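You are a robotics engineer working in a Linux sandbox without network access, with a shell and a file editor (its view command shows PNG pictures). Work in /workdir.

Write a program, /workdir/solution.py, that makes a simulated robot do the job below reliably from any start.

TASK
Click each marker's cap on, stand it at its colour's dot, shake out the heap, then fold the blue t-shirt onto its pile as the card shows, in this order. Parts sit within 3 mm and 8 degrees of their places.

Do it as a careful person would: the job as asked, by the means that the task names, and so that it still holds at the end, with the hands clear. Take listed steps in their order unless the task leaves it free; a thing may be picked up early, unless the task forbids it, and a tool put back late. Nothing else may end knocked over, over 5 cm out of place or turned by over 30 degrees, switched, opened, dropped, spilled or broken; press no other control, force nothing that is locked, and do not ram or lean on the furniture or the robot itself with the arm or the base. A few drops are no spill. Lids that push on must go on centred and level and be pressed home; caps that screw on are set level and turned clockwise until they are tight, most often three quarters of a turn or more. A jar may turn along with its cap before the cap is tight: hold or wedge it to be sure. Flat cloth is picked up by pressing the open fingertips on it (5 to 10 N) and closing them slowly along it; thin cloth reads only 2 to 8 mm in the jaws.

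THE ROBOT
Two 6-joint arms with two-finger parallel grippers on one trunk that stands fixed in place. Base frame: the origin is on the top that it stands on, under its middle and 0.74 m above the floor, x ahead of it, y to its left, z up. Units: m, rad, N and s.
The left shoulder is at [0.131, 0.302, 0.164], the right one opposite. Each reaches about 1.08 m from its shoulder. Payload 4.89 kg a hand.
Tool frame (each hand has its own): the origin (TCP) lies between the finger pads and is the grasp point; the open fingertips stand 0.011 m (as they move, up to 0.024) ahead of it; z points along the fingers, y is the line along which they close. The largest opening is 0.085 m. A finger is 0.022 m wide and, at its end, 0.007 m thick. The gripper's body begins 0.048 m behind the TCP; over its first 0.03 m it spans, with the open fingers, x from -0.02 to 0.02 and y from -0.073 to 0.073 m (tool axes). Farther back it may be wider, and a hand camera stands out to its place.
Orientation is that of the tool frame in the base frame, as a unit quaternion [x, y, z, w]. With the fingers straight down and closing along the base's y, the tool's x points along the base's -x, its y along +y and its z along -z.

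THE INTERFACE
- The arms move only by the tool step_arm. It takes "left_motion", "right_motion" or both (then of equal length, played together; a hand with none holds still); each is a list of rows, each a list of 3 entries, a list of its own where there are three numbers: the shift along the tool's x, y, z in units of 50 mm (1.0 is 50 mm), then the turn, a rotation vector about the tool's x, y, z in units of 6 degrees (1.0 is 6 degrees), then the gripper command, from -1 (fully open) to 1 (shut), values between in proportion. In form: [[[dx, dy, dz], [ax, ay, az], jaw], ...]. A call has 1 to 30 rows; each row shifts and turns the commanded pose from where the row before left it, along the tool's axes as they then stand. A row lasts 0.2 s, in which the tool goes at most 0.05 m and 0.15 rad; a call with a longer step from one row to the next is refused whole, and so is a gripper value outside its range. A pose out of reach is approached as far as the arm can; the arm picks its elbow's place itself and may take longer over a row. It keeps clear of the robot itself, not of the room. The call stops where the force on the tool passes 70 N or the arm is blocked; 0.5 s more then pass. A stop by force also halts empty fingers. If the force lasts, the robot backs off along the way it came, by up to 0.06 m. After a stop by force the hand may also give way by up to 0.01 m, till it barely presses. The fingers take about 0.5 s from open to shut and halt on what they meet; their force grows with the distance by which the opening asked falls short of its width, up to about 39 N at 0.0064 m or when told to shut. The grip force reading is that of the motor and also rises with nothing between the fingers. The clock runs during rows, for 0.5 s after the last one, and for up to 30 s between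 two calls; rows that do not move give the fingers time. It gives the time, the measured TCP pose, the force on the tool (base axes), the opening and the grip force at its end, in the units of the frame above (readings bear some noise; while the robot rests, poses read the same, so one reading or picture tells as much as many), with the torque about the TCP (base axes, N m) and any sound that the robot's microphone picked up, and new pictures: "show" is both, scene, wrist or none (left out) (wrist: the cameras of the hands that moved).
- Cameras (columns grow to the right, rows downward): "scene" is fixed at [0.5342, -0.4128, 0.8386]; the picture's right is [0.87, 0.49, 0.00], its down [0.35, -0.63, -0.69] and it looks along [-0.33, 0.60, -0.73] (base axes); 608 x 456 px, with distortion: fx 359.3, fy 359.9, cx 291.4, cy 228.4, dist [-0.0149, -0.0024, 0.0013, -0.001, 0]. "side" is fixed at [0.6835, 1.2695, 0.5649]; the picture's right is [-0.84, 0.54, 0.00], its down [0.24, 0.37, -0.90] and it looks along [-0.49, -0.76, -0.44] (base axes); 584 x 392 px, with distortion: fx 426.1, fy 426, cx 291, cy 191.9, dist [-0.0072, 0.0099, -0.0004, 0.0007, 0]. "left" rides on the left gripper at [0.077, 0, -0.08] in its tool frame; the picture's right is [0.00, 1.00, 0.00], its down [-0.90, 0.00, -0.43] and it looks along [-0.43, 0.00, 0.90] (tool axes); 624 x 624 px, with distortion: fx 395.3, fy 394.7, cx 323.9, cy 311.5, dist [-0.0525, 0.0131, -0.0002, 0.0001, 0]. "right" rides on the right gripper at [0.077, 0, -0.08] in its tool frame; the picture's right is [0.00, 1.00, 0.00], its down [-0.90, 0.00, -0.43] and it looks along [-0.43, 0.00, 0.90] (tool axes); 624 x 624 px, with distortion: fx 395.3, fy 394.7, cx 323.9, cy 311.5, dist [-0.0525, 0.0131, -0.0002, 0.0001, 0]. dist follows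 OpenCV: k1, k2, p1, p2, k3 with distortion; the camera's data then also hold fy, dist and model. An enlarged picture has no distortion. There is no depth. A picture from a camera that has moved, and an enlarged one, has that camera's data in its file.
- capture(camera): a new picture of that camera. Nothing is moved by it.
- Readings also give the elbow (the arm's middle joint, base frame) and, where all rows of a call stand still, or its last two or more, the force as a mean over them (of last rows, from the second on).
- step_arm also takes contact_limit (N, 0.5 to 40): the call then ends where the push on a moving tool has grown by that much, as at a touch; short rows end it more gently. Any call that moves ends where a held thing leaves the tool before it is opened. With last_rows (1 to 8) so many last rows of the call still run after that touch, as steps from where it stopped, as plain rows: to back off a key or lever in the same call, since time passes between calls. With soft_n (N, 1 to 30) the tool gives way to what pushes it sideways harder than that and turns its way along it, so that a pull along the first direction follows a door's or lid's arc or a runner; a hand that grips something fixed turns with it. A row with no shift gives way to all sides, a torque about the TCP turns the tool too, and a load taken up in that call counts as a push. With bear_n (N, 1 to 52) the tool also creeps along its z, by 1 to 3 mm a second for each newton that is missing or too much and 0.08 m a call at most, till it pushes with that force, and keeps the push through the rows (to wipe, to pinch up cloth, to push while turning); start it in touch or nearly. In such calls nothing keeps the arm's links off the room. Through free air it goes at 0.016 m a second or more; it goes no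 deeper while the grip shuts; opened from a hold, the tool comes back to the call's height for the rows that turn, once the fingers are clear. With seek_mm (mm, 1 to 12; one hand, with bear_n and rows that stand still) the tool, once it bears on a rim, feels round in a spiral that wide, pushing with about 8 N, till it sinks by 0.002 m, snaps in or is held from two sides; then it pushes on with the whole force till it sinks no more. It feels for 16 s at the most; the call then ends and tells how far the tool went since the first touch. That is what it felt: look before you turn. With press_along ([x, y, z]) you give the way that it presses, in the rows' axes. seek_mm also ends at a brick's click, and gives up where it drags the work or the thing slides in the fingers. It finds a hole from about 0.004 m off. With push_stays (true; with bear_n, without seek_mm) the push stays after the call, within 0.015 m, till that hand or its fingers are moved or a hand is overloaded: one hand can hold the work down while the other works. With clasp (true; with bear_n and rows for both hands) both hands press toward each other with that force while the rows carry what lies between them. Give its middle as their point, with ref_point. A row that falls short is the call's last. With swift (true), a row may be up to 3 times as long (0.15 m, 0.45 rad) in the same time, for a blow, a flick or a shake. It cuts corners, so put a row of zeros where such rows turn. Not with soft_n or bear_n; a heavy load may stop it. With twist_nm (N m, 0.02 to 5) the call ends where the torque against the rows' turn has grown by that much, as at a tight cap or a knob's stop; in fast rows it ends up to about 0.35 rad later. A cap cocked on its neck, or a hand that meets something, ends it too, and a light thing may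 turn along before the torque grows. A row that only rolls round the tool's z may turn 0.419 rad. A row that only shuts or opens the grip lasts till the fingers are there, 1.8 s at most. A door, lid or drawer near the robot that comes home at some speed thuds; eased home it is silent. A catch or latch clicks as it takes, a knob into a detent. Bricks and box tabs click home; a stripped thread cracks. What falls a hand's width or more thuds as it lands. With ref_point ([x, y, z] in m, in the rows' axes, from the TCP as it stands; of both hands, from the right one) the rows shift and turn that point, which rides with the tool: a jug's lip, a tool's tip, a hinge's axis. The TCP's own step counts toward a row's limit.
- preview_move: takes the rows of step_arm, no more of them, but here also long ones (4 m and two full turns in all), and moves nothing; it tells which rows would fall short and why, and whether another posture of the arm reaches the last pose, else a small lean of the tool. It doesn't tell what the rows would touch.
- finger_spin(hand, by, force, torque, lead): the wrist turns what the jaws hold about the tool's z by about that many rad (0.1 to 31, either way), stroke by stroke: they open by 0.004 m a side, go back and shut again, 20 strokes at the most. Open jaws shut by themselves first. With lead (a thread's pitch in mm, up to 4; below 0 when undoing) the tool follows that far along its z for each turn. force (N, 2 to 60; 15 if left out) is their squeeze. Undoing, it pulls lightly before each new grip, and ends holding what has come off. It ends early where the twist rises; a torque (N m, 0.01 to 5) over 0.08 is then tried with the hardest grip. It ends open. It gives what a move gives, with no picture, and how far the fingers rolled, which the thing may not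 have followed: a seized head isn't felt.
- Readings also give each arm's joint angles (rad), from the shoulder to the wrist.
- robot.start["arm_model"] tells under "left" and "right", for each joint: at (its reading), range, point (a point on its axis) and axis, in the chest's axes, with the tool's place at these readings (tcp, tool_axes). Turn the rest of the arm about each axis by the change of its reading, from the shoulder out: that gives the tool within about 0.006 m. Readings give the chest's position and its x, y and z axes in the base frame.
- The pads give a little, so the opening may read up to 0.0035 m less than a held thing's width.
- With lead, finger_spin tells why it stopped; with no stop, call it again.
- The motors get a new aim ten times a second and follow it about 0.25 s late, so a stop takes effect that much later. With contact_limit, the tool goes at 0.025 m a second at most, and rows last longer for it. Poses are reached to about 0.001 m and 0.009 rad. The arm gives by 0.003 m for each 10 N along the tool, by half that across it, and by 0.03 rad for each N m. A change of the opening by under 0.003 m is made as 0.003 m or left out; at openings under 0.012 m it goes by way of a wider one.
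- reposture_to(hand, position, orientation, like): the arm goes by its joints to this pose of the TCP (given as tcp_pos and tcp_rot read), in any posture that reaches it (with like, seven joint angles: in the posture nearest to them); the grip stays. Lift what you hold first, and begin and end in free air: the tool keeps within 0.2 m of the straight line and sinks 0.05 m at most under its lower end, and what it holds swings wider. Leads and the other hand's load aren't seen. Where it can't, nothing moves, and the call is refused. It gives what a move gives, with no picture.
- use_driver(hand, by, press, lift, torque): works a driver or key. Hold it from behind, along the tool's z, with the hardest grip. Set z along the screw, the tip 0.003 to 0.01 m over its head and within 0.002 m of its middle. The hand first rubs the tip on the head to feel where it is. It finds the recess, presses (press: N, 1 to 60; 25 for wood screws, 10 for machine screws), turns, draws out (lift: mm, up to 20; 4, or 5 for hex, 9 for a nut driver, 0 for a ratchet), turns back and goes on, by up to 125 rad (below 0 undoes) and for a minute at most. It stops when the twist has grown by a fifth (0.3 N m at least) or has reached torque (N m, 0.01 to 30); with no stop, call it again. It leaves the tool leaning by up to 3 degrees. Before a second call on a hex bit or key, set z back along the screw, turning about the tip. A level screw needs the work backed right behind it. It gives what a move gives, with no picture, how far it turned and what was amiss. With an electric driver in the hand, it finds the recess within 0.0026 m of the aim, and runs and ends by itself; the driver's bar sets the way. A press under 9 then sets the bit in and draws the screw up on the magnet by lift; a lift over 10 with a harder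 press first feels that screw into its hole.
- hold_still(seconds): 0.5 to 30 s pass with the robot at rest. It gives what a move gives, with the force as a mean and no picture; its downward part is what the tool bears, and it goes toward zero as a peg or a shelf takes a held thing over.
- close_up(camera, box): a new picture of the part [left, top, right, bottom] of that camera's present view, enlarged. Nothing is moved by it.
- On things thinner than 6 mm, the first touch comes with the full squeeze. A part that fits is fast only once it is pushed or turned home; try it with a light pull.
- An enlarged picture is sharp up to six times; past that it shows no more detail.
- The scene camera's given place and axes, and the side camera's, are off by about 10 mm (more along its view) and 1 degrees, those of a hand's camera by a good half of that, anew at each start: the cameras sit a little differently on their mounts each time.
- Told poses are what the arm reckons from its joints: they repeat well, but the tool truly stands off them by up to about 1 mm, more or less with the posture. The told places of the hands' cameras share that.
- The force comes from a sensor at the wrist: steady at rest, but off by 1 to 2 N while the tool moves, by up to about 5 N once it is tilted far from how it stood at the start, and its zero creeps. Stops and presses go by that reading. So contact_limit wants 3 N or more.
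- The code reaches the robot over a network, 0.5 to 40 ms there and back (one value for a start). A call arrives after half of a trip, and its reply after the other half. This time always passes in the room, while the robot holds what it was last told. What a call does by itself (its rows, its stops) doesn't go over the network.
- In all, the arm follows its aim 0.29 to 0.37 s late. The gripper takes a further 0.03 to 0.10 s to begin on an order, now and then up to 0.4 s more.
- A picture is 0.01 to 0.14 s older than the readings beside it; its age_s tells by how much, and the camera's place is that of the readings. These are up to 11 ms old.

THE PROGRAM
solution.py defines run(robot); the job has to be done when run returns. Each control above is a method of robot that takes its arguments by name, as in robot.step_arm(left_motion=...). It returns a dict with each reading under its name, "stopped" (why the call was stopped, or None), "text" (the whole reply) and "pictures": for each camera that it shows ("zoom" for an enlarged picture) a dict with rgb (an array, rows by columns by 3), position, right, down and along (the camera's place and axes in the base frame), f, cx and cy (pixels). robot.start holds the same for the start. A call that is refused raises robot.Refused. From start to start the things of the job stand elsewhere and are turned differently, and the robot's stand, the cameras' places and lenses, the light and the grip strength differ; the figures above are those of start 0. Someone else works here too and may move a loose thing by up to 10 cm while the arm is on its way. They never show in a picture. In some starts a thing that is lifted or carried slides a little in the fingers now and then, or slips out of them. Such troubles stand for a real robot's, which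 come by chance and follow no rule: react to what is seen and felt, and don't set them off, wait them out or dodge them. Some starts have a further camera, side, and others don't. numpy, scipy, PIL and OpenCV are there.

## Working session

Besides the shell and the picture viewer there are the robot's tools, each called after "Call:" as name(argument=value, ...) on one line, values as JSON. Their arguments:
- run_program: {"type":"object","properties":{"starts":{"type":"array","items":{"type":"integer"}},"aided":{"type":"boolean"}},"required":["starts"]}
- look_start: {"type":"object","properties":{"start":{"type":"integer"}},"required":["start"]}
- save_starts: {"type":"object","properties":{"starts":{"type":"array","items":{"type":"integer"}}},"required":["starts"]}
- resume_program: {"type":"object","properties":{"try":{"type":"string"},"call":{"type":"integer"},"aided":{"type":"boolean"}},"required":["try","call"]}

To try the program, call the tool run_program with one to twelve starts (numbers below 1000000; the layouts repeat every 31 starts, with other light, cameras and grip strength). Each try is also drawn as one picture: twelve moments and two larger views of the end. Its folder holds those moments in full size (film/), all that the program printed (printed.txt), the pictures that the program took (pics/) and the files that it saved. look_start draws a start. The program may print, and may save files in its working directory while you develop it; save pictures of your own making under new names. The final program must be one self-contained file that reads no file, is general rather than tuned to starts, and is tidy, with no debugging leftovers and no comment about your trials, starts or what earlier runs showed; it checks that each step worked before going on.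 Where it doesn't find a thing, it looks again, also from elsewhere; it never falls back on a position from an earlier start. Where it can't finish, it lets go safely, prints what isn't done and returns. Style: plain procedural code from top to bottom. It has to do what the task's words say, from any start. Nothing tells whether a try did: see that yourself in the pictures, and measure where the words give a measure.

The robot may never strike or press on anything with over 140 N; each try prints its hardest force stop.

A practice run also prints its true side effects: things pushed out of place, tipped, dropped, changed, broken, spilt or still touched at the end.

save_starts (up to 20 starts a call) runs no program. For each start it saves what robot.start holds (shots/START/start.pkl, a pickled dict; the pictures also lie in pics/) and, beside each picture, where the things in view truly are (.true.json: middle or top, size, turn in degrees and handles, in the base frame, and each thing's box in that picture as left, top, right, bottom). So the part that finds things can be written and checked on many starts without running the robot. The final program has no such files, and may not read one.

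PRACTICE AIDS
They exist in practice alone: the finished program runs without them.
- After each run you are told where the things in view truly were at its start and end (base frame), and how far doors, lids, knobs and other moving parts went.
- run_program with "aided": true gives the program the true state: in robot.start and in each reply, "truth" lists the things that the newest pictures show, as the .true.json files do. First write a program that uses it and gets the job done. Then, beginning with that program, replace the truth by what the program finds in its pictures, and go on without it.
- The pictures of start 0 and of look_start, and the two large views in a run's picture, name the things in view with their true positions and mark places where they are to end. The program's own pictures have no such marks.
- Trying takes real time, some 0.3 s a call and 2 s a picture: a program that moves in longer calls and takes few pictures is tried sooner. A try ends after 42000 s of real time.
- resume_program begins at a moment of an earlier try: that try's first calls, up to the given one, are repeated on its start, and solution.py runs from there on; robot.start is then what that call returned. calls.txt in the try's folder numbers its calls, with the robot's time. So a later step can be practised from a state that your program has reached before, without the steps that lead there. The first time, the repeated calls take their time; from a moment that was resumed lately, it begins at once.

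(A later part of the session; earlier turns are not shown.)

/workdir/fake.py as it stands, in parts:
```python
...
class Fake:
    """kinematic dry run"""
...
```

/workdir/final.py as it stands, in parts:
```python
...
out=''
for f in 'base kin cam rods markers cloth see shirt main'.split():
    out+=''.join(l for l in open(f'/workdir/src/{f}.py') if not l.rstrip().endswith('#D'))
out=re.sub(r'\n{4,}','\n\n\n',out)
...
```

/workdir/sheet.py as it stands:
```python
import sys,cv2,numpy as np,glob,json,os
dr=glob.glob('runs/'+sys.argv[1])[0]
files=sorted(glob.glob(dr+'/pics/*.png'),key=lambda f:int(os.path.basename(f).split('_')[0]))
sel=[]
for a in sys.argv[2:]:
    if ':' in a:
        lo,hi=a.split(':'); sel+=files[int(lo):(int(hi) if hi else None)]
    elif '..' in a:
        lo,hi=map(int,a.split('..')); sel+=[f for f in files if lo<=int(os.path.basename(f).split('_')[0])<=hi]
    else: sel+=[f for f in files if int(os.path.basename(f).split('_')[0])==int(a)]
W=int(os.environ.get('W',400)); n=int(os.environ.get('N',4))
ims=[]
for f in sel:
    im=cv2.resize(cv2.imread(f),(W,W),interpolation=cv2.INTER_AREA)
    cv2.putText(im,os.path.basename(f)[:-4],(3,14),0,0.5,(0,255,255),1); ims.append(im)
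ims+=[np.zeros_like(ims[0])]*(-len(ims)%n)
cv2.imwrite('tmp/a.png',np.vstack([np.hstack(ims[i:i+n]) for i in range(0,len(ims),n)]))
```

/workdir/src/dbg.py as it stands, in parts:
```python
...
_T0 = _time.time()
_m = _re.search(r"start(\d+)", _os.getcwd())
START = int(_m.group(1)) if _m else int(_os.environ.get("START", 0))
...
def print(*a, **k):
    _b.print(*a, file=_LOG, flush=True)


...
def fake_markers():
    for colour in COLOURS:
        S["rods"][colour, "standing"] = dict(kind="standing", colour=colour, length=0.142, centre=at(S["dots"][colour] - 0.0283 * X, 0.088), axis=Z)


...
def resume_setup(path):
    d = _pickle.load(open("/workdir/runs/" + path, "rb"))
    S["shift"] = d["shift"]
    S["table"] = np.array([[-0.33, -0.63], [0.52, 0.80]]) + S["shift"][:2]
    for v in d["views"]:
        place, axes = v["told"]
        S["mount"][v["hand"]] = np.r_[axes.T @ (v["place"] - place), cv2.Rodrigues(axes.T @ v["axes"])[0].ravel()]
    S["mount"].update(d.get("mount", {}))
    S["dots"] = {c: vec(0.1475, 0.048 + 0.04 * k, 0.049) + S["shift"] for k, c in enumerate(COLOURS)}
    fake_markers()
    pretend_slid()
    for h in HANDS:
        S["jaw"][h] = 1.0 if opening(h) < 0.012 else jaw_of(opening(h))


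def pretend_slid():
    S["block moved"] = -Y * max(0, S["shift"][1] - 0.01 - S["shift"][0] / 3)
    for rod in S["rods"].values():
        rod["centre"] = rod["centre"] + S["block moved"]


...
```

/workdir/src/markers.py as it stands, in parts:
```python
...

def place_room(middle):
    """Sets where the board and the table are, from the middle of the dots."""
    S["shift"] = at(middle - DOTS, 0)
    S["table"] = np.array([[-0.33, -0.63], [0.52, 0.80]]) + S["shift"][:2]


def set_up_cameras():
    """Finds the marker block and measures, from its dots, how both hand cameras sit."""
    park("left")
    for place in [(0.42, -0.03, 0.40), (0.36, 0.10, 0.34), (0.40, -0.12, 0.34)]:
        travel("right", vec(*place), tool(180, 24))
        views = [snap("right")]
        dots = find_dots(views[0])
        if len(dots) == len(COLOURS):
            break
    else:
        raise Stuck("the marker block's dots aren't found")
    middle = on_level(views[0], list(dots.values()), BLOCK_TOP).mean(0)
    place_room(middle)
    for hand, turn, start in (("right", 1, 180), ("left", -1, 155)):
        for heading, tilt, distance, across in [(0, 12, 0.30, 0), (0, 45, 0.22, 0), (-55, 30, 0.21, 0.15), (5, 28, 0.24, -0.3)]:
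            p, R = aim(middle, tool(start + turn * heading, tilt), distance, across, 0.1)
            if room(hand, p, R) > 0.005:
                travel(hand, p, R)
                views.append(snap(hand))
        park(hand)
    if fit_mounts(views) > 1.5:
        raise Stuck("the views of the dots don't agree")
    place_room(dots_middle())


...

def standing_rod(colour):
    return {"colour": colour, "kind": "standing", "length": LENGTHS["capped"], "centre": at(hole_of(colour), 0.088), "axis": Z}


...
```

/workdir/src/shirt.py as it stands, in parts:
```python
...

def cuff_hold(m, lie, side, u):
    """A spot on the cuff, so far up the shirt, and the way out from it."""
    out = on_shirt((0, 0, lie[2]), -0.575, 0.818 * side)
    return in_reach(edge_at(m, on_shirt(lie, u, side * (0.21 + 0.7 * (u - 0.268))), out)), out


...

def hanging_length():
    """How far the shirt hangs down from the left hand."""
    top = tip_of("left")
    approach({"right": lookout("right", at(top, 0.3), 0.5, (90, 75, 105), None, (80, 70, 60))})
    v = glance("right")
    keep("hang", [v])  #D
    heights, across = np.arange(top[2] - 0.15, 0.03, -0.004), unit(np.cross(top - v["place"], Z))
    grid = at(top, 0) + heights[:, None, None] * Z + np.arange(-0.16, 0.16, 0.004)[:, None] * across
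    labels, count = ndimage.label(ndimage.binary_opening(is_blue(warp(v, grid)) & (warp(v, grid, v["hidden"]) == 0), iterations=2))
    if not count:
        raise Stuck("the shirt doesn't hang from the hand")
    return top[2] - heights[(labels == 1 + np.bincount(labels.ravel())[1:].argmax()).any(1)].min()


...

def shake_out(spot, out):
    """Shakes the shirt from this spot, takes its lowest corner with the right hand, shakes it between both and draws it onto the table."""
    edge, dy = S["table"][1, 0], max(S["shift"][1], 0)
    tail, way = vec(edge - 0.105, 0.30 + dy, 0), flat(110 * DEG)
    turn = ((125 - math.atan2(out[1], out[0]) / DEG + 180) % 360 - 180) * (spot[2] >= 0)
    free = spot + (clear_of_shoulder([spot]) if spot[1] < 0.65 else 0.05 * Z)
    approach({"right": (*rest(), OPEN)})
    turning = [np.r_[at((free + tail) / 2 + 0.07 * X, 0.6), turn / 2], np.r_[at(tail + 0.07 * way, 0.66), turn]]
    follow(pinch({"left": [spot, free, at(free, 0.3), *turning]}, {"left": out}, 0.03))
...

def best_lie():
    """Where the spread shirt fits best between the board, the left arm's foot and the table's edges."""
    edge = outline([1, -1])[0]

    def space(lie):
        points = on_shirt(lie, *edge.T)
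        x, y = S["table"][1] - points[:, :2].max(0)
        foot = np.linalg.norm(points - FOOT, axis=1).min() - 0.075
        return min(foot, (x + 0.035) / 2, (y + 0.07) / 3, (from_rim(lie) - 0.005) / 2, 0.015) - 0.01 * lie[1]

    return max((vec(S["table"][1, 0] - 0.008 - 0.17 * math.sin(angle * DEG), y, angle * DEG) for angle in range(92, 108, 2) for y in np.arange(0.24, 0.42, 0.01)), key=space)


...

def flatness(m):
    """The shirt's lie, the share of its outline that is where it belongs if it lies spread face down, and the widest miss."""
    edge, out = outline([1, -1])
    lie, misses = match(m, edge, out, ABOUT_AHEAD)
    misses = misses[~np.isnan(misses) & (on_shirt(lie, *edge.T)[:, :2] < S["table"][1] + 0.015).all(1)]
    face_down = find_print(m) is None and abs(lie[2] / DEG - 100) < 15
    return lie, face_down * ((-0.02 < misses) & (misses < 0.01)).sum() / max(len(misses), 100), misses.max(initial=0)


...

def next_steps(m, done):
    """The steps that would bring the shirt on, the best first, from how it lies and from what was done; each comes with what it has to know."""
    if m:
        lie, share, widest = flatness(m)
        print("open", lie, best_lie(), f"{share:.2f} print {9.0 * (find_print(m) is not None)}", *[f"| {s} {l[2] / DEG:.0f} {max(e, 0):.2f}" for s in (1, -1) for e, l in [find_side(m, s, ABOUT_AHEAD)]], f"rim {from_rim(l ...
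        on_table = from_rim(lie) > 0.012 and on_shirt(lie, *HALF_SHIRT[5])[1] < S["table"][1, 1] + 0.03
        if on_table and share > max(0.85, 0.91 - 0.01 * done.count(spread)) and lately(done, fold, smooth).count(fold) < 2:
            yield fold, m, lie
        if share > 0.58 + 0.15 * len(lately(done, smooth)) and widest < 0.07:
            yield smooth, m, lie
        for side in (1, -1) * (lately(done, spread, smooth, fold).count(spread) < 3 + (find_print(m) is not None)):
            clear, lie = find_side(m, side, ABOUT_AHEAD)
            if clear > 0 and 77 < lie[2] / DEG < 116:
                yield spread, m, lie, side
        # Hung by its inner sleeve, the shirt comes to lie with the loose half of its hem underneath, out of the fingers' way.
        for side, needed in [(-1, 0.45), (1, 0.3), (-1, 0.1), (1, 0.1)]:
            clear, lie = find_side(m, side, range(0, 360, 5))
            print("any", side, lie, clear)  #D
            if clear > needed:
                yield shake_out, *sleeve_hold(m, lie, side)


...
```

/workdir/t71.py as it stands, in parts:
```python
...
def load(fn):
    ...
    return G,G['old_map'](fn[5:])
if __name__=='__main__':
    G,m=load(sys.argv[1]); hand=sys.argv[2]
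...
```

```bash
cd /workdir && python - <<'EOF'
import glob,json,os,numpy as np
for st in (262,270):
    files=sorted(glob.glob(f'runs/084_start{st}/pics/*.json'),key=lambda f:int(os.path.basename(f).split('_')[0]))
    print(st,len(files))
    for f in files[60:]:
        d=json.load(open(f)); print(os.path.basename(f)[:-5],np.round(d['position'],2).tolist(),end='; ')
    print()
EOF
```

```text
262 110
402_left [0.31, 0.41, 0.62]; 405_right [0.31, 0.29, 0.48]; 416_right [0.26, -0.09, 0.47]; 419_right [0.39, 0.39, 0.35]; 436_left [0.31, 0.41, 0.62]; 439_right [0.31, 0.29, 0.48]; 443_left [0.31, 0.41, 0.62]; 446_right [0.31, 0.3, 0.48]; 450_left [0.31, 0.41, 0.62]; 454_right [0.31, 0.29, 0.48]; 464_right [0.27, -0.09, 0.47]; 468_right [0.39, 0.39, 0.35]; 481_left [0.31, 0.41, 0.62]; 484_right [0.31, 0.29, 0.48]; 488_left [0.31, 0.41, 0.62]; 492_right [0.31, 0.29, 0.48]; 502_right [0.27, -0.09, 0.47]; 505_right [0.39, 0.39, 0.35]; 521_left [0.31, 0.41, 0.62]; 524_right [0.31, 0.29, 0.48]; 537_left [0.31, 0.41, 0.62]; 540_right [0.3, 0.29, 0.48]; 550_right [0.27, -0.09, 0.47]; 553_right [0.39, 0.39, 0.35]; 569_left [0.31, 0.41, 0.62]; 572_right [0.3, 0.29, 0.48]; 576_left [0.31, 0.41, 0.62]; 579_right [0.3, 0.29, 0.48]; 590_right [0.27, -0.09, 0.47]; 593_right [0.38, 0.39, 0.35]; 608_left [0.31, 0.41, 0.62]; 611_right [0.3, 0.29, 0.48]; 625_left [0.31, 0.41, 0.62]; 628_right [0.31, 0.29, 0.48]; 642_left [0.31, 0.41, 0.62]; 645_right [0.3, 0.29, 0.48]; 662_left [0.31, 0.41, 0.62]; 665_right [0.31, 0.3, 0.48]; 681_left [0.31, 0.41, 0.62]; 684_right [0.3, 0.29, 0.48]; 698_left [0.31, 0.41, 0.62]; 701_right [0.3, 0.29, 0.48]; 705_left [0.31, 0.41, 0.62]; 708_right [0.31, 0.29, 0.48]; 711_right [0.16, 0.01, 0.35]; 713_right [0.27, 0.01, 0.23]; 715_right [0.29, -0.05, 0.3]; 717_right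 [0.29, -0.01, 0.3]; 719_right [0.29, 0.03, 0.3]; 721_right [0.29, 0.07, 0.3]; 
270 108
394_right [0.32, 0.41, 0.47]; 398_left [0.31, 0.61, 0.62]; 401_right [0.32, 0.41, 0.48]; 403_left [0.31, 0.61, 0.62]; 407_right [0.32, 0.41, 0.48]; 419_left [0.31, 0.61, 0.62]; 422_right [0.32, 0.41, 0.48]; 435_left [0.31, 0.61, 0.62]; 438_right [0.32, 0.41, 0.48]; 446_left [0.31, 0.61, 0.62]; 449_right [0.32, 0.41, 0.48]; 451_left [0.31, 0.61, 0.62]; 454_right [0.32, 0.41, 0.47]; 465_right [0.39, -0.01, 0.47]; 468_right [0.38, 0.42, 0.35]; 479_left [0.31, 0.61, 0.62]; 483_right [0.32, 0.41, 0.47]; 498_left [0.31, 0.61, 0.62]; 502_right [0.32, 0.41, 0.47]; 514_left [0.31, 0.61, 0.62]; 517_right [0.32, 0.41, 0.48]; 523_left [0.31, 0.61, 0.62]; 526_right [0.32, 0.41, 0.48]; 528_left [0.31, 0.61, 0.62]; 531_right [0.32, 0.41, 0.48]; 543_left [0.31, 0.61, 0.62]; 547_right [0.32, 0.41, 0.48]; 559_left [0.31, 0.61, 0.62]; 562_right [0.32, 0.41, 0.48]; 573_left [0.31, 0.61, 0.62]; 576_right [0.32, 0.41, 0.47]; 585_left [0.31, 0.61, 0.62]; 588_right [0.32, 0.41, 0.48]; 590_right [0.37, 0.15, 0.45]; 600_left [0.41, 0.21, 0.37]; 601_right [0.21, 0.2, 0.34]; 618_right [0.37, 0.15, 0.45]; 620_right [0.37, 0.1, 0.38]; 622_right [0.34, 0.19, 0.39]; 624_right [0.44, 0.18, 0.38]; 627_right [0.17, 0.11, 0.35]; 629_right [0.29, 0.11, 0.23]; 637_right [0.16, 0.21, 0.35]; 639_right [0.28, 0.21, 0.23]; 641_right [0.29, 0.15, 0.3]; 643_right [0.29, 0.19, 0.3]; 645_right [0.29, 0.23, 0.3]; 647_right [0.29, 0.27, 0.3]; 
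```

```bash
cd /workdir && ls runs/084_start262/pics | grep png | sort -n | sed -n 46,62p | tr '\n' ' '; W=310 N=5 python sheet.py 084_start262 50:61 436 443 450 481 488 521 537 569 576 608 625 642 662 681 698 705 708 | head
```

```text
287_right.png 300_left.png 303_right.png 318_left.png 321_right.png 325_left.png 328_right.png 333_left.png 336_right.png 347_right.png 350_right.png 365_left.png 368_right.png 380_right.png 383_right.png 402_left.png 405_right.png 
```

View /workdir/tmp/a.png

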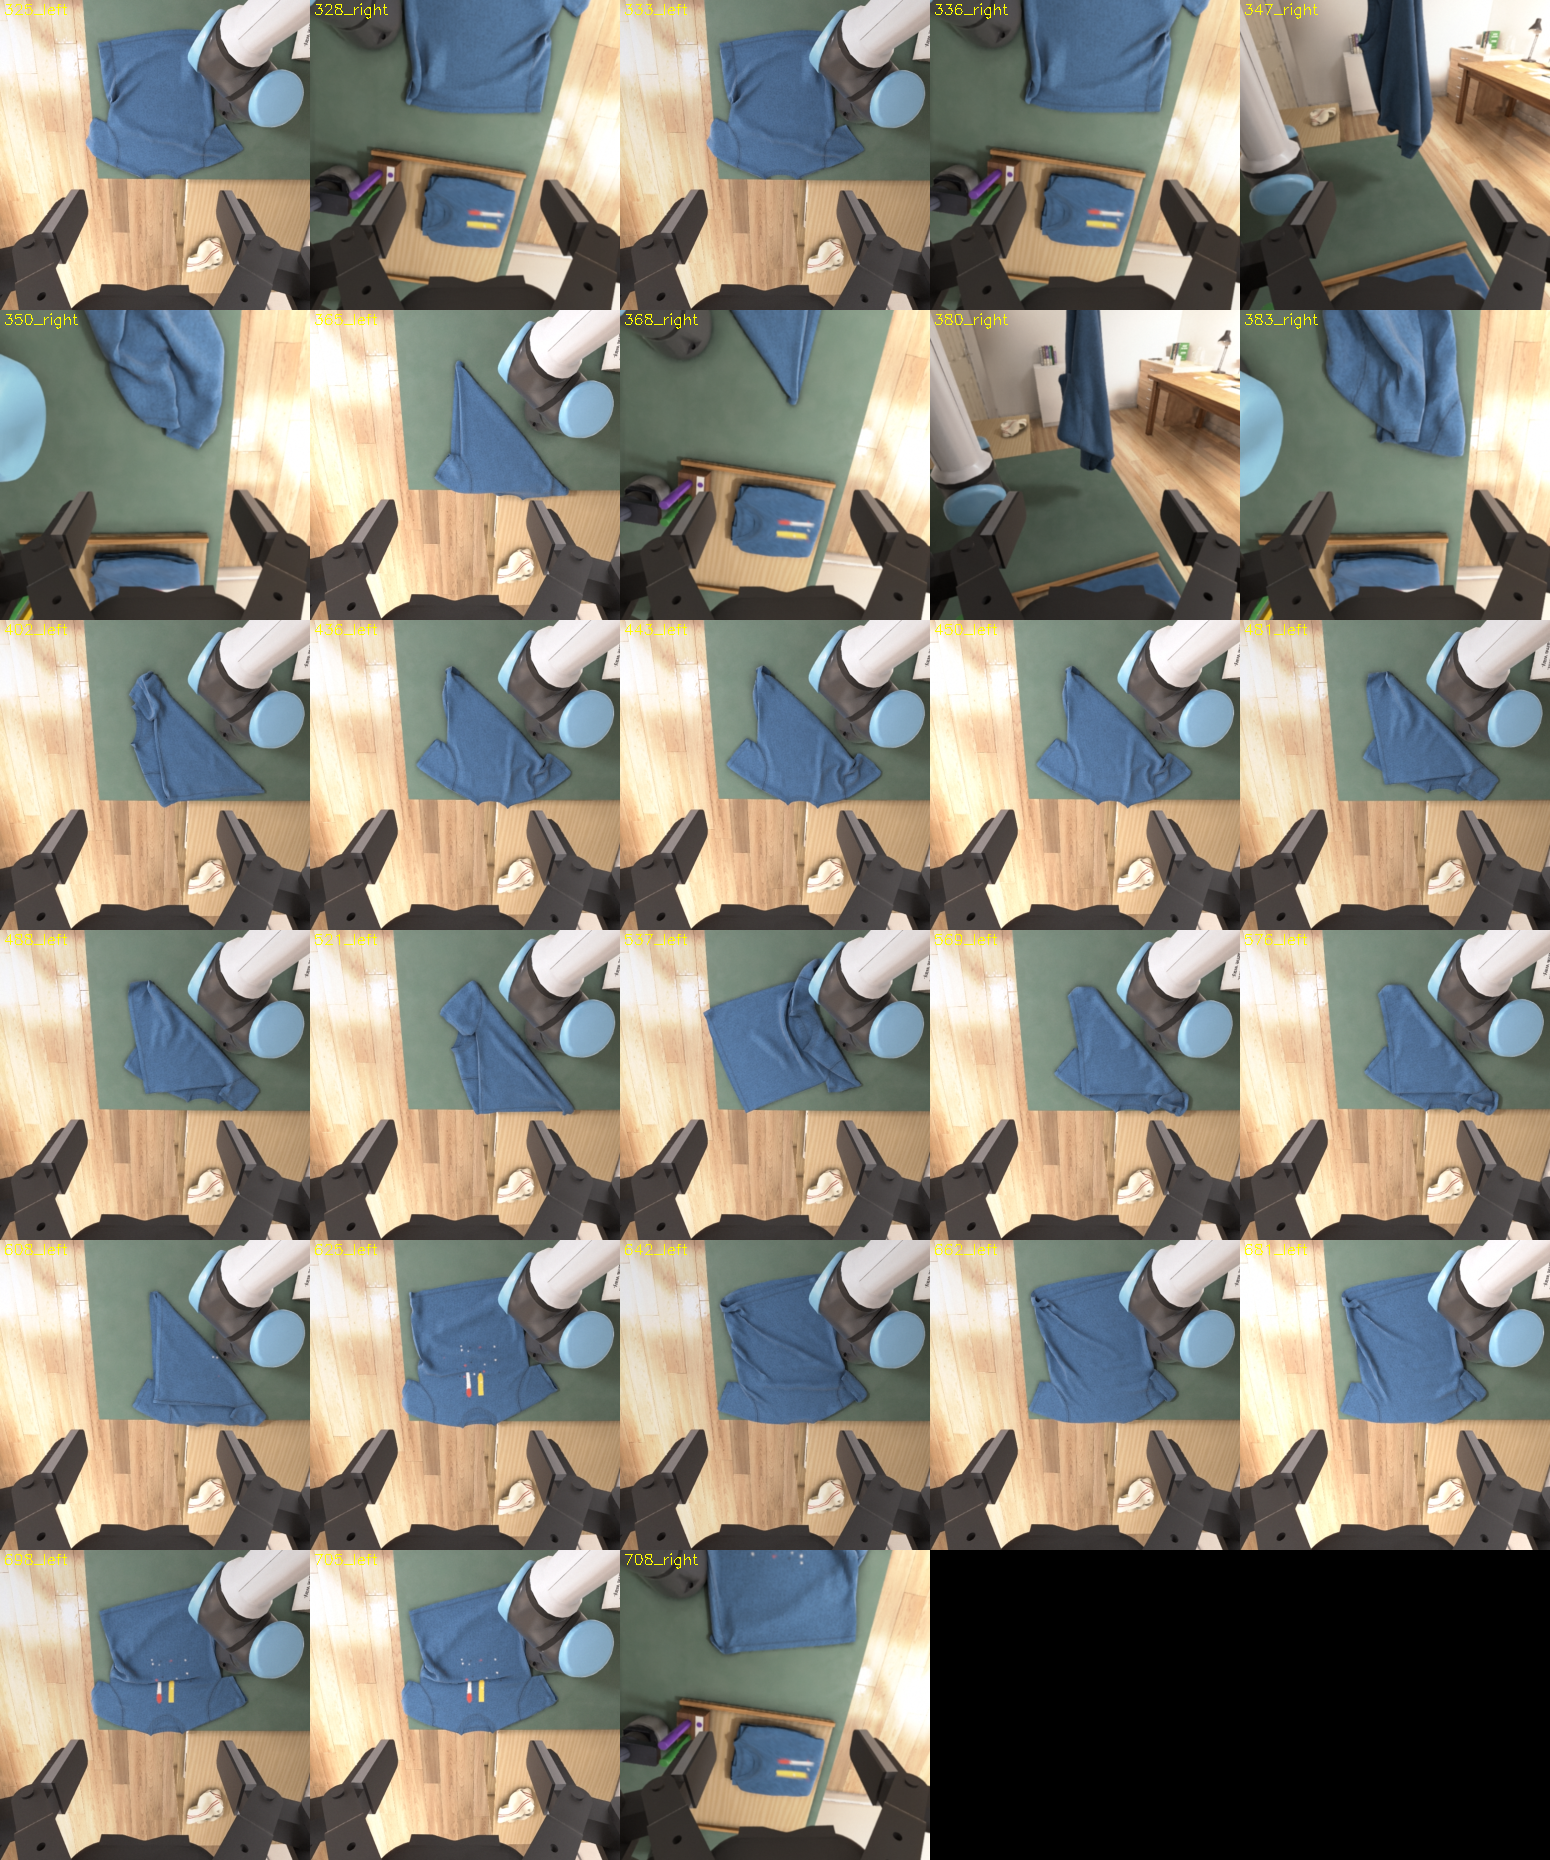

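```bash
cd /workdir && cat src/see.py; sed -n 1,50p src/cam.py; cat fake.py | head -120
```

```text
CELL = 0.002
CORNER, CELLS = np.array([-0.3, -0.35]), (500, 800)
HALF_SHIRT = np.array([(0, 0), (0, 0.17), (0.28, 0.175), (0.268, 0.21), (0.359, 0.274), (0.438, 0.152), (0.473, 0.074), (0.486, 0.06), (0.476, 0)])


def hidden_in(v, pile):
    """Where in the picture the robot, or the pile, hides what lies on the table."""
    hidden = np.zeros(v["rgb"].shape[:2], np.uint8)
    for hand, side in zip(HANDS, (-1, 1)):
        foot = np.array([at(ARM_BASE * side, z) * [side, 1, 1] for z in (0.03, 0.1, 0.17)])
        for centres, radii in [(arm(hand, *pose(hand))[2], ARM_RADII), hand_balls(*pose(hand), opening(hand)), (foot, np.full(3, 0.072))]:
            for pixel, depth, radius in zip(project(v, centres), (centres - v["place"]) @ v["axes"][:, 2], radii):
                if depth > 1.5 * radius and np.abs(pixel).max() < 2000:
                    cv2.circle(hidden, pixel.astype(int).tolist(), int(6 + 1.12 * v["lens"][0, 0] * radius / depth), 1, -1)
    corners = np.array(list(itertools.product(*(boxes()[4] + [[-0.012], [0.012]]).T)))
    if pile and ((corners - v["place"]) @ v["axes"][:, 2]).min() > 0.02:
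        cv2.fillConvexPoly(hidden, cv2.convexHull(project(v, corners).astype(np.int32)), 1)
    return hidden


def glance(hand, pile=True):
    v = snap(hand)
    return dict(v, hidden=hidden_in(v, pile))


def is_blue(rgb):
    a, b = chroma(cv2.GaussianBlur(rgb, (0, 0), 0.8))
    return (b > 0.10) & (b - a > 0.28) & (a < 0.02) & (rgb.max(-1) > 20)


def cloth_map(views, z, limits=(-np.inf, np.inf)):
    """The shirt as seen from above at the level z, within limits in y: which cells are seen, and how far each lies outside its outline."""
    grid = np.dstack([*(CORNER[:, None, None] + CELL * np.indices(CELLS)), np.full(CELLS, z)])
    rgb, seen = np.zeros((*CELLS, 3), np.uint8), np.zeros(CELLS, bool)
    for v in views:
        new = warp(v, grid, 255 - 255 * v["hidden"]) == 255
        rgb[new & ~seen], seen = warp(v, grid)[new & ~seen], seen | new
    distance, nearest = ndimage.distance_transform_edt(~seen, return_indices=True)
    blue = is_blue(rgb[tuple(nearest)]) & (distance < 0.03 / CELL) & (limits[0] < grid[..., 1]) & (grid[..., 1] < limits[1])
    labels, count = ndimage.label(ndimage.binary_opening(ndimage.binary_fill_holes(ndimage.binary_closing(blue, iterations=2))))
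    areas = ndimage.sum(seen, labels, range(1, count + 1)) * CELL ** 2
    if not count or areas.max() < 0.004:
        return None
    body = labels == 1 + areas.argmax()
    outside = np.where(body, 0.5 - ndimage.distance_transform_edt(body), ndimage.distance_transform_edt(~body) - 0.5) * CELL
    return {"rgb": rgb, "seen": seen, "body": body & seen, "outside": outside, "points": CORNER + CELL * np.argwhere(body & seen)}


def read(m, layer, points):
    return ndimage.map_coordinates(m[layer].astype(np.float32, copy=False), ((np.asarray(points)[..., :2] - CORNER) / CELL).T, order=1, mode="nearest")


def on_shirt(lie, u, w, z=0.0):
    """The point that lies u up from the middle of the hem and w to its right, for a shirt that lies at (x, y, angle)."""
    return at(lie, z) + np.multiply.outer(u, flat(lie[2])) + np.multiply.outer(w, flat(lie[2] - math.pi / 2))


def in_shirt(lie, points):
    offset = np.asarray(points)[..., :2] - lie[:2]
    return offset @ flat(lie[2])[:2], offset @ flat(lie[2] - math.pi / 2)[:2]


def outline(sides):
    """Points (u, w) along these sides of the flat shirt, a centimetre apart, and the way out from each."""
    legs = [(np.linspace(a, b, math.ceil(np.linalg.norm(b - a) / 0.01), endpoint=False), unit((b - a)[::-1] * [-1, 1])) for a, b in zip(HALF_SHIRT, HALF_SHIRT[1:])]
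    edge, out = np.vstack([points for points, _ in legs]), np.vstack([np.tile(way, (len(points), 1)) for points, way in legs])
    return np.vstack([edge * [1, s] for s in sides]), np.vstack([out * [1, s] for s in sides])


def refine(m, lie, edge):
    """The lie near this one at which the edge best follows the shirt's outline, and the misses at those of its points that are seen."""
    seen = read(m, "seen", on_shirt(lie, *edge.T)) > 0.5
    fit = least_squares(lambda x: read(m, "outside", on_shirt(x, *edge[seen].T)), lie, x_scale=[1, 1, 4], diff_step=1e-3, loss="cauchy", f_scale=0.005, max_nfev=30)
    return fit.x, np.where(seen, read(m, "outside", on_shirt(fit.x, *edge.T)), np.nan)


def match(m, edge, out, angles):
    """The lie, anywhere and at about one of these angles, at which the edge best follows the shirt's outline, and its misses."""
    low, high = ((m["points"].min(0) - 0.05 - CORNER) / CELL).astype(int).clip(0), ((m["points"].max(0) + 0.05 - CORNER) / CELL).astype(int)
    signs = np.where(m["body"], 1.0, -1.0 * m["seen"])[low[0]:high[0]:2, low[1]:high[1]:2].astype(np.float32)
    middle, best = edge.mean(0), (-np.inf,)
    for angle in np.array(angles) * DEG:
        kernel = np.zeros((181, 181), np.float32)
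        for offset in (-0.03, -0.016, -0.006, 0.006, 0.016):
            cells = np.round(on_shirt((0, 0, angle), *(edge - middle + offset * out).T)[:, :2] / (2 * CELL)).astype(int) + 90
            np.add.at(kernel, tuple(cells.T), 1 if offset < 0 else -1.5)
        scores = cv2.filter2D(np.pad(signs, 1, constant_values=-1), -1, kernel, borderType=cv2.BORDER_REPLICATE)[1:-1, 1:-1]
        place = CORNER + CELL * (low + 2 * np.array(np.unravel_index(scores.argmax(), scores.shape)))
        best = max(best, (scores.max(), np.r_[on_shirt((*place, angle), *-middle)[:2], angle]), key=lambda b: b[0])
    return refine(m, best[1], edge)


def agreement(misses, within):
    """The share of an edge that lies so near the outline, where unseen points count half."""
    unseen = np.isnan(misses)
    return ((np.abs(misses[~unseen]) < within).sum() + 0.5 * unseen.sum()) / len(misses)


def side_piece(side):
    """The outline from the hem to the shoulder, in which the armpit counts threefold."""
    edge, out = outline([side])
    counts = (np.abs(edge[:, 1]) > 0.1) * (edge[:, 0] > 0.02) * (1 + 2 * (np.linalg.norm(np.abs(edge) - HALF_SHIRT[2], axis=1) < 0.045))
    return np.repeat(edge, counts, axis=0), np.repeat(out, counts, axis=0)


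def top_piece(side):
    """The outline from this side's cuff over the collar to the other shoulder."""
    edge, out = outline([1, -1])
    top = (edge[:, 0] > 0.305) & (edge[:, 1] * side > -0.15)
    return edge[top], out[top]


def find_side(m, side, angles):
    """How clearly this side of the shirt shows in the outline (above 0 if it does), and the lie that it tells."""
    fits = [(*match(m, *piece(side), angles), needed) for piece, needed in [(side_piece, 0.73 - 0.05 * side), (top_piece, 0.845)]]
    return max((((agreement(misses, 0.013) - needed) / (1 - needed), lie) for lie, misses, needed in fits), key=lambda fit: fit[0])


def find_print(m):
    """The middle of the yellow and red print on the shirt's front; None if it doesn't show."""
    a, b = chroma(m["rgb"])
    cells = np.argwhere(m["body"] & (m["outside"] < -0.008) & (b - a < np.median((b - a)[m["body"]]) - 0.7))
    return CORNER + CELL * cells.mean(0) if len(cells) * CELL ** 2 > 0.0004 else None


def relief(views, grid):
    """The cloth's height over a millimetre grid: the level at which the views agree best on its grain."""
    grains, levels, scores = [], np.arange(0.03, 0.125, 0.001), []
    for v in views:
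        light = np.log(v["rgb"].sum(-1, dtype=np.float32) + 20)
        grain = cv2.GaussianBlur(light, (0, 0), 0.8) - cv2.GaussianBlur(light, (0, 0), 3)
        grains.append(grain / np.sqrt(cv2.GaussianBlur(grain ** 2, (0, 0), 4) + 1e-6) * (1 - v["hidden"]))
    for z in levels:
        laid = np.array([warp(v, grid + z * Z, grain) for v, grain in zip(views, grains)])
        scores.append(cv2.GaussianBlur(laid.sum(0) ** 2 - (laid ** 2).sum(0), (0, 0), 5))
    heights = ndimage.median_filter(levels[ndimage.gaussian_filter1d(scores, 1, axis=0).argmax(0)], 11)
    patches = ndimage.label(ndimage.morphological_gradient(heights, 3) < 0.0045)[0]
    stray = (patches == 0) | (np.bincount(patches.ravel())[patches] < 900)
    return heights[tuple(ndimage.distance_transform_edt(stray, return_indices=True)[1])]


def find_collar(m, lie):
    """The lie near this one at which the shirt's neck follows the outline, and how well it does."""
    edge, out = outline([1, -1])
    neck = np.abs(edge[:, 1]) < 0.085
    edge, neck = edge[neck & (edge[:, 0] > 0.4)], on_shirt(lie, 0.476, 0)
    best = (np.inf,)
    for angle in lie[2] + np.arange(-14, 15, 2) * DEG:
        origins = on_shirt((*neck[:2], angle), *np.meshgrid(np.arange(-0.06, 0.061, 0.003) - 0.476, np.arange(-0.04, 0.041, 0.003))).reshape(-1, 1, 3)
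        misses = read(m, "outside", (origins + on_shirt((0, 0, angle), *edge.T)).reshape(-1, 3)).reshape(len(origins), -1)
        scores = np.minimum(np.abs(misses), 0.01).mean(1) + 0.002 * (angle - lie[2]) ** 2
        best = min(best, (scores.min(), np.r_[origins[scores.argmin(), 0, :2], angle]), key=lambda b: b[0])
    return best[1], best[0]


def view(picture, hand):
    """A hand camera's picture with its lens, its told place, and the tool's axes when it was taken."""
    u, _, vt = np.linalg.svd(np.column_stack([picture["right"], picture["down"], picture["along"]]))
    lens = np.array([[picture["f"], 0, picture["cx"]], [0, picture.get("fy", picture["f"]), picture["cy"]], [0, 0, 1.0]])
    v = {"hand": hand, "rgb": picture["rgb"], "lens": lens, "dist": np.array(picture.get("dist", np.zeros(5)), float),
         "told": (np.array(picture["position"], float), u @ vt)}
    return mounted(v, S["mount"][hand])


def mounted(v, mount):
    place, axes = v["told"]
    return dict(v, place=place + axes @ mount[:3], axes=axes @ cv2.Rodrigues(mount[3:])[0])


def snap(hand):
    return view(S["robot"].capture(camera=hand)["pictures"][hand], hand)


def project(v, points):
    local = (np.reshape(points, (-1, 3)) - v["place"]) @ v["axes"]
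    xy = local[:, :2] / np.maximum(local[:, 2:], 1e-3)
    r2 = np.minimum((xy ** 2).sum(1, keepdims=True), 2.0)
    k1, k2, p1, p2, _ = v["dist"]
    x, y = xy[:, :1], xy[:, 1:]
    xy = xy * (1 + k1 * r2 + k2 * r2 ** 2) + np.hstack([2 * p1 * x * y + p2 * (r2 + 2 * x * x), p1 * (r2 + 2 * y * y) + 2 * p2 * x * y]) * (r2 < 2)
    return xy * v["lens"][[0, 1], [0, 1]] + v["lens"][:2, 2]


def rays(v, pixels):
    n = cv2.undistortPoints(np.array(pixels, float).reshape(-1, 1, 2), v["lens"], v["dist"]).reshape(-1, 2)
    return np.column_stack([n, np.ones(len(n))]) @ v["axes"].T


def on_level(v, pixels, z):
    d = rays(v, pixels)
    return v["place"] + d * (z - v["place"][2]) / d[:, 2:]


def warp(v, grid, layer=None):
    """The picture, or a layer of its size, laid onto a grid of points; black where the picture ends."""
    uv = project(v, grid).reshape(*grid.shape[:2], 2).astype(np.float32)
    return cv2.remap(v["rgb"] if layer is None else layer, uv[..., 0], uv[..., 1], cv2.INTER_LINEAR)


def sample(v, points):
    return warp(v, np.reshape(points, (1, -1, 3)))[0].astype(float)


import pickle, json, glob, numpy as np, math
from scipy.spatial.transform import Rotation as Rot
class Fake:
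    """kinematic dry run"""
    class Refused(Exception): pass
    def __init__(s,n=0,G=None):
        s.start=pickle.load(open(f'shots/{n}/start.pkl','rb')); s.G=G
        T={}
        for f in glob.glob(f'shots/{n}/pics/*.true.json'):
            for t in json.load(open(f))['things']: T[t['name']+str(t['centre'])]=t
        s.start['truth']=list(T.values())
        s.r=dict(s.start); s.n=0; s.hook=None; s.thick=0.0188
    def step_arm(s,left_motion=None,right_motion=None,swift=False,**kw):
        r=dict(s.r); s.n+=1; G=s.G
        M={h:m for h,m in (('left',left_motion),('right',right_motion)) if m}
        n=len(list(M.values())[0]); assert n<=30 and all(len(m)==n for m in M.values())
        P={h:np.array(r[h+'_tcp_pos'],float) for h in ('left','right')}; R={h:Rot.from_quat(r[h+'_tcp_rot']).as_matrix() for h in P}
        worst={}
        if kw.get('contact_limit')==3 and len(M)==2: n=min(n,14)
        for k in range(n):
            for h in M:
                d,a,j=M[h][k]; m=3 if swift else 1
                assert np.linalg.norm(d)<=1.0001*m,(d,)
                assert np.linalg.norm(a)*math.radians(6)<=0.1501*m or (abs(a[0])+abs(a[1])<1e-6 and abs(a[2])*math.radians(6)<0.419),(a,)
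                old=G['arm'](h,P[h],R[h])[0]
                P[h]=P[h]+R[h]@np.array(d)*0.05; R[h]=R[h]@Rot.from_rotvec(np.array(a)*math.radians(6)).as_matrix()
                if abs(G['arm'](h,P[h],R[h])[0]-old)>1: print('!! roll wrap',s.n,h,k)
                r[h+'_gripper_width']=max(s.thick,(1-j)/2*0.085)
            for h in M:
                o=G['OTHER'][h]
                for key,v in dict(gaps=G['gaps'](*G['arm'](h,P[h],R[h])[1:]),other=G['apart'](G['arm'](h,P[h],R[h])[2],G['arm'](o,P[o],R[o])[2])).items():
                    if v<worst.get((h,key),(0.004,))[0]: worst[(h,key)]=(round(float(v),3),k)
        for h in M:
            r[h+'_tcp_pos']=P[h].round(4).tolist(); r[h+'_tcp_rot']=Rot.from_matrix(R[h]).as_quat().tolist()
        if worst: print(f'!! call {s.n} ({n} rows) close',worst,{h:P[h].round(2).tolist() for h in M})
        r['time']=round(r['time']+0.2*n+0.5,1); r['stopped']='touch' if kw.get('contact_limit')==3 and len(M)==2 else None; r['text']='click'; s.r=r
        return r
    def hold_still(s,seconds):
        s.r=dict(s.r); s.r['time']+=seconds; return s.r
    def capture(s,camera):
        camera=camera
        return dict(pictures={camera:s.start["pictures"]["left"]},truth=s.start['truth'],stopped=None)
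    def close_up(s,camera,box):
        return dict(pictures={'zoom':s.start['pictures'][camera]},stopped=None)
```

```bash
cd /workdir && cat mk.sh; cat > redo.py <<'EOF'
import sys,glob,json,os,re,cv2,numpy as np,traceback,math
from scipy.spatial.transform import Rotation as Rot
from fake import Fake
def build():
    src=''
    for f in 'base kin cam rods markers cloth see shirt main'.split():
        src+=''.join(l for l in open(f'/workdir/src/{f}.py') if not l.rstrip().endswith('#D'))
    open('/workdir/tmp/built.py','w').write(src)
    G={}; exec(compile(src,'/workdir/tmp/built.py','exec'),G); return G
class Run:
    def __init__(s,name,G=None):
        s.dr=glob.glob('/workdir/runs/'+name)[0]; s.G=G=G or build(); s.st=int(re.search(r'start(\d+)',s.dr)[1])
        s.files=sorted(glob.glob(s.dr+'/pics/*.png'),key=lambda f:int(os.path.basename(f).split('_')[0]))
        s.num=[int(os.path.basename(f).split('_')[0]) for f in s.files]
        s.fake=Fake(s.st%31,G); G['S'].clear(); G['begin'](s.fake)
        views=[]; seen_left=False
        for k,f in zip(s.num,s.files):
            if k==0: continue
            if 'left' in f: seen_left=True
            elif seen_left: break
            views.append(s.view(k))
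        G['fit_mounts'](views); G['place_room'](G['dots_middle']())
        S=G['S']
        S['block moved']=-G['Y']*max(0,S['shift'][1]-0.01-S['shift'][0]/3)
        S['dots']={c:d+S['block moved'] for c,d in S['dots'].items()}
        for c in G['COLOURS']: S['rods'][c,'standing']=G['standing_rod'](c)
    def info(s,k): return json.load(open(s.files[s.num.index(k)][:-3]+'json'))
    def hand(s,k): return 'left' if 'left' in os.path.basename(s.files[s.num.index(k)]) else 'right'
    def view(s,k):
        f=s.files[s.num.index(k)]; d=s.info(k); d['rgb']=np.ascontiguousarray(cv2.imread(f)[:,:,::-1])
        return s.G['view'](d,s.hand(k))
    def put(s,hand,p,R,w=0.085):
        r=s.fake.r=dict(s.fake.r); r[hand+'_tcp_pos']=list(p); r[hand+'_tcp_rot']=Rot.from_matrix(R).as_quat().tolist(); r[hand+'_gripper_width']=w; s.G['S']['last']=r
    def tool(s,v):
        a=math.asin(0.4314); C=np.array([[0,1,0],[-math.cos(a),0,-math.sin(a)],[-math.sin(a),0,math.cos(a)]]).T
        R=v['told'][1]@C.T; return v['told'][0]-R@s.G['CAMERA'],R
    def glance(s,k,pile=True):
        v=s.view(k); G=s.G; s.put(v['hand'],*s.tool(v))
        s.put(*(('right',*G['rest']()) if v['hand']=='left' else ('left',*G['ASIDE'])))
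        return dict(v,hidden=G['hidden_in'](v,pile))
    def inspections(s):
        return [k for k in s.num if k and s.hand(k)=='left' and s.info(k)['position'][2]>0.55]
    def map(s,k,z=0.003):
        return s.G['cloth_map']([s.glance(k),s.glance(s.num[s.num.index(k)+1])],z)
class Done(Exception): pass
if __name__=='__main__':
    np.set_printoptions(precision=3,suppress=True,linewidth=200)
    r=Run(sys.argv[1]); G=r.G; S=G['S']; print('shift',S['shift'],'best',G['best_lie']())
    def stop(*a): raise Done
    G['inspect']=stop; G['hanging_length']=stop
    opt=G['options']; last=[None]
    def options(hand,point,*a): last[0]=(hand,point); return opt(hand,point,*a)
    G['options']=options; r.fake.thick=0.003
    for k in [int(a) for a in sys.argv[2:]] or r.inspections():
        m=r.map(k); lie,share,widest=G['flatness'](m); print('==',k,lie*[1,1,57.3],f'share {share:.2f} widest {widest:.3f} shoulder y',G['on_shirt'](lie,*G['HALF_SHIRT'][5])[1].round(3))
        keep=dict(r.fake.r)
        for step,*facts in list(G['next_steps'](m,[]))[:int(os.environ.get('N',3))]:
            r.fake.r=S['last']=dict(keep)
            try: step(*facts); res='ok'
            except Done: res='ok'
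            except G['Stuck'] as e: res=f"STUCK {e} {[f.name for f in traceback.extract_tb(e.__traceback__)][1:]} {last[0]}"
            print('  ',step.__name__,facts[1]*([1,1,57.3] if step.__name__!='shake_out' else 1),facts[2:],res)
EOF
python redo.py 084_start262 2>&1 | cut -c1-250
```

```text
#!/bin/bash
cd /workdir/src; cat "$@" > ../solution.py
shift [-0.  -0.1  0. ] best [0.345 0.27  1.745]
== 300 [  0.23    0.256 102.219] share 0.00 widest 0.206 shoulder y 0.717
   spread [ 0.205  0.267 98.201] [1] ok
   shake_out [0.415 0.908 0.   ] [] ok
== 318 [ 0.288  0.222 89.207] share 0.57 widest 0.051 shoulder y 0.657
   spread [ 0.307  0.21  93.848] [1] STUCK an arm can't reach the shirt ['spread', 'pinch', 'plan'] ('left', array([0.062, 0.526, 0.007]))
   spread [ 0.265  0.211 85.772] [-1] ok
   shake_out [-0.477  0.878  0.   ] [] ok
== 325 [ 0.288  0.22  89.067] share 0.58 widest 0.051 shoulder y 0.655
   spread [ 0.308  0.209 94.02 ] [1] STUCK an arm can't reach the shirt ['spread', 'pinch', 'plan'] ('left', array([0.062, 0.525, 0.007]))
   spread [ 0.265  0.208 85.682] [-1] ok
   shake_out [-0.475  0.878  0.   ] [] ok
== 333 [ 0.285  0.222 89.02 ] share 0.54 widest 0.053 shoulder y 0.657
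   spread [ 0.307  0.209 93.904] [1] STUCK an arm can't reach the shirt ['spread', 'pinch', 'plan'] ('left', array([0.062, 0.526, 0.007]))
   spread [ 0.264  0.21  85.489] [-1] ok
   shake_out [-0.472  0.88   0.   ] [] ok
== 365 [ 0.174  0.35  85.799] share 0.48 widest 0.128 shoulder y 0.776
== 402 [  0.278   0.246 120.792] share 0.00 widest 0.225 shoulder y 0.7
   shake_out [ 0.99  -0.133  0.   ] [] ok
== 436 [ 0.183  0.233 86.266] share 0.62 widest 0.244 shoulder y 0.66
   spread [ 0.179  0.233 85.988] [1] STUCK an arm can't reach the shirt ['spread', 'pinch', 'plan'] ('left', array([0.061, 0.527, 0.007]))
   spread [ 0.17   0.233 83.414] [-1] STUCK the shirt's corner isn't where it should be ['spread', 'hem_hold', 'corner_at'] ('left', array([0.061, 0.527, 0.007]))
   shake_out [-0.44   0.896  0.   ] [] ok
== 443 [ 0.183  0.232 86.177] share 0.60 widest 0.244 shoulder y 0.659
   spread [ 0.18   0.232 85.961] [1] STUCK an arm can't reach the shirt ['spread', 'pinch', 'plan'] ('left', array([0.061, 0.529, 0.007]))
   spread [ 0.171  0.232 83.401] [-1] STUCK the shirt's corner isn't where it should be ['spread', 'hem_hold', 'corner_at'] ('left', array([0.061, 0.529, 0.007]))
   shake_out [-0.44   0.897  0.   ] [] ok
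== 450 [ 0.182  0.233 86.   ] share 0.62 widest 0.244 shoulder y 0.659
   spread [ 0.179  0.232 85.935] [1] STUCK an arm can't reach the shirt ['spread', 'pinch', 'plan'] ('left', array([0.061, 0.528, 0.007]))
   spread [ 0.171  0.233 83.719] [-1] STUCK the shirt's corner isn't where it should be ['spread', 'hem_hold', 'corner_at'] ('left', array([0.061, 0.528, 0.007]))
   shake_out [0.598 0.8   0.   ] [] ok
== 481 [ 0.221  0.287 90.355] share 0.43 widest 0.171 shoulder y 0.726
   spread [  0.277   0.17  107.105] [1] STUCK an arm can't reach the shirt ['spread', 'pinch', 'plan'] ('left', array([0.114, 0.514, 0.024]))
== 488 [  0.263   0.18  104.804] share 0.35 widest 0.263 shoulder y 0.642
   spread [  0.278   0.171 107.383] [1] STUCK an arm can't reach the shirt ['spread', 'pinch', 'plan'] ('left', array([0.113, 0.516, 0.024]))
== 521 [  0.258   0.259 121.943] share 0.00 widest 0.249 shoulder y 0.711
   spread [  0.215   0.384 110.504] [1] ok
   shake_out [ 0.748 -0.661  0.   ] [] ok
== 537 [  0.378   0.317 109.675] share 0.58 widest 0.085 shoulder y 0.781
   shake_out [-0.988  0.144  0.   ] [] ok
   shake_out [-0.988  0.144  0.   ] [] ok
== 569 [ 0.182  0.212 94.344] share 0.43 widest 0.272 shoulder y 0.66
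   spread [ 0.133  0.216 88.319] [1] STUCK an arm can't reach the shirt ['spread', 'pinch', 'plan'] ('left', array([0.115, 0.512, 0.024]))
   shake_out [0.564 0.824 0.   ] [] ok
   shake_out [0.564 0.824 0.   ] [] ok
== 576 [ 0.184  0.212 94.711] share 0.43 widest 0.271 shoulder y 0.661
   spread [ 0.132  0.217 87.935] [1] STUCK an arm can't reach the shirt ['spread', 'pinch', 'plan'] ('left', array([0.115, 0.511, 0.024]))
   shake_out [0.57 0.82 0.  ] [] ok
   shake_out [0.57 0.82 0.  ] [] ok
== 608 [ 0.17   0.26  96.684] share 0.50 widest 0.228 shoulder y 0.713
   spread [ 0.171  0.257 96.223] [1] ok
   shake_out [0.446 0.894 0.   ] [] ok
   shake_out [0.446 0.894 0.   ] [] ok
== 625 [ 0.32   0.259 97.983] share 0.00 widest 0.024 shoulder y 0.713
   spread [ 0.314  0.258 95.428] [1] ok
   shake_out [0.458 0.887 0.   ] [] ok
   shake_out [0.458 0.887 0.   ] [] ok
== 642 [  0.313   0.255 100.453] share 0.74 widest 0.039 shoulder y 0.714
   smooth [  0.313   0.255 100.453] [] ok
   spread [  0.317   0.251 101.32 ] [1] ok
   shake_out [0.365 0.93  0.   ] [] ok
== 662 [  0.308   0.253 101.32 ] share 0.82 widest 0.053 shoulder y 0.712
   smooth [  0.308   0.253 101.32 ] [] ok
   spread [  0.305   0.255 100.959] [1] ok
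   shake_out [0.371 0.927 0.   ] [] ok
== 681 [  0.305   0.253 101.458] share 0.80 widest 0.055 shoulder y 0.712
   smooth [  0.305   0.253 101.458] [] ok
   spread [  0.301   0.257 100.743] [1] ok
   shake_out [0.374 0.926 0.   ] [] ok
== 698 [ 0.302  0.24  94.275] share 0.00 widest 0.058 shoulder y 0.688
   spread [ 0.308  0.236 95.391] [1] STUCK an arm can't reach the shirt ['spread', 'pinch', 'plan'] ('left', array([0.065, 0.519, 0.007]))
   spread [ 0.267  0.224 89.014] [-1] ok
   shake_out [0.459 0.887 0.   ] [] ok
== 705 [ 0.3    0.241 94.029] share 0.00 widest 0.057 shoulder y 0.688
   spread [ 0.309  0.235 95.705] [1] STUCK an arm can't reach the shirt ['spread', 'pinch', 'plan'] ('left', array([0.065, 0.519, 0.007]))
   spread [ 0.267  0.225 89.148] [-1] ok
   shake_out [-0.527  0.848  0.   ] [] ok
```

```bash
cd /workdir && cat > maps.py <<'EOF'
import sys,os,cv2,numpy as np
from redo import *
r=Run(sys.argv[1]); G=r.G; S=G['S']; ims=[]
K=float(os.environ.get('K',1.2))
def px(p): 
    q=(np.asarray(p)[:2]-[-0.15,0.1+S['shift'][1]])/0.002*K; return int(q[0]),int(400*K-q[1])
for k in [int(a) for a in sys.argv[2:]] or r.inspections():
    m=r.map(k)
    if m is None: continue
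    i,j=int((-0.15+0.3)/0.002),int((0.1+S['shift'][1]+0.35)/0.002)
    im=np.ascontiguousarray(m['rgb'][i:i+380,j:j+400].transpose(1,0,2)[::-1,:,::-1]); im=cv2.resize(im,None,fx=K,fy=K)
    im=cv2.convertScaleAbs(im,alpha=1.4)
    st=next(G['next_steps'](m,[]),None); txt=str(k)
    if st:
        txt+=' '+st[0].__name__
        if st[0].__name__=='shake_out': cv2.circle(im,px(st[1]),4,(0,0,255),-1)
        else:
            for p in G['on_shirt'](st[2],*G['outline']([1,-1])[0].T): cv2.circle(im,px(p),1,(0,255,255),-1)
        if st[0].__name__=='spread':
            txt+=str(st[3])
            try:
                for p in (G['cuff_hold'](m,st[2],st[3],0.345)[0],G['hem_hold'](m,st[2],st[3])): cv2.circle(im,px(p),4,(0,0,255),-1)
            except G['Stuck']: pass
    cv2.putText(im,txt,(3,14),0,0.5,(0,255,255),1); ims.append(im)
n=int(os.environ.get('N',4)); ims+=[np.zeros_like(ims[0])]*(-len(ims)%n)
cv2.imwrite('tmp/a.png',np.vstack([np.hstack(ims[i:i+n]) for i in range(0,len(ims),n)]))
EOF
python maps.py 084_start262 300 318 608 625 642 662 681 698
```

```text
(no output)
```

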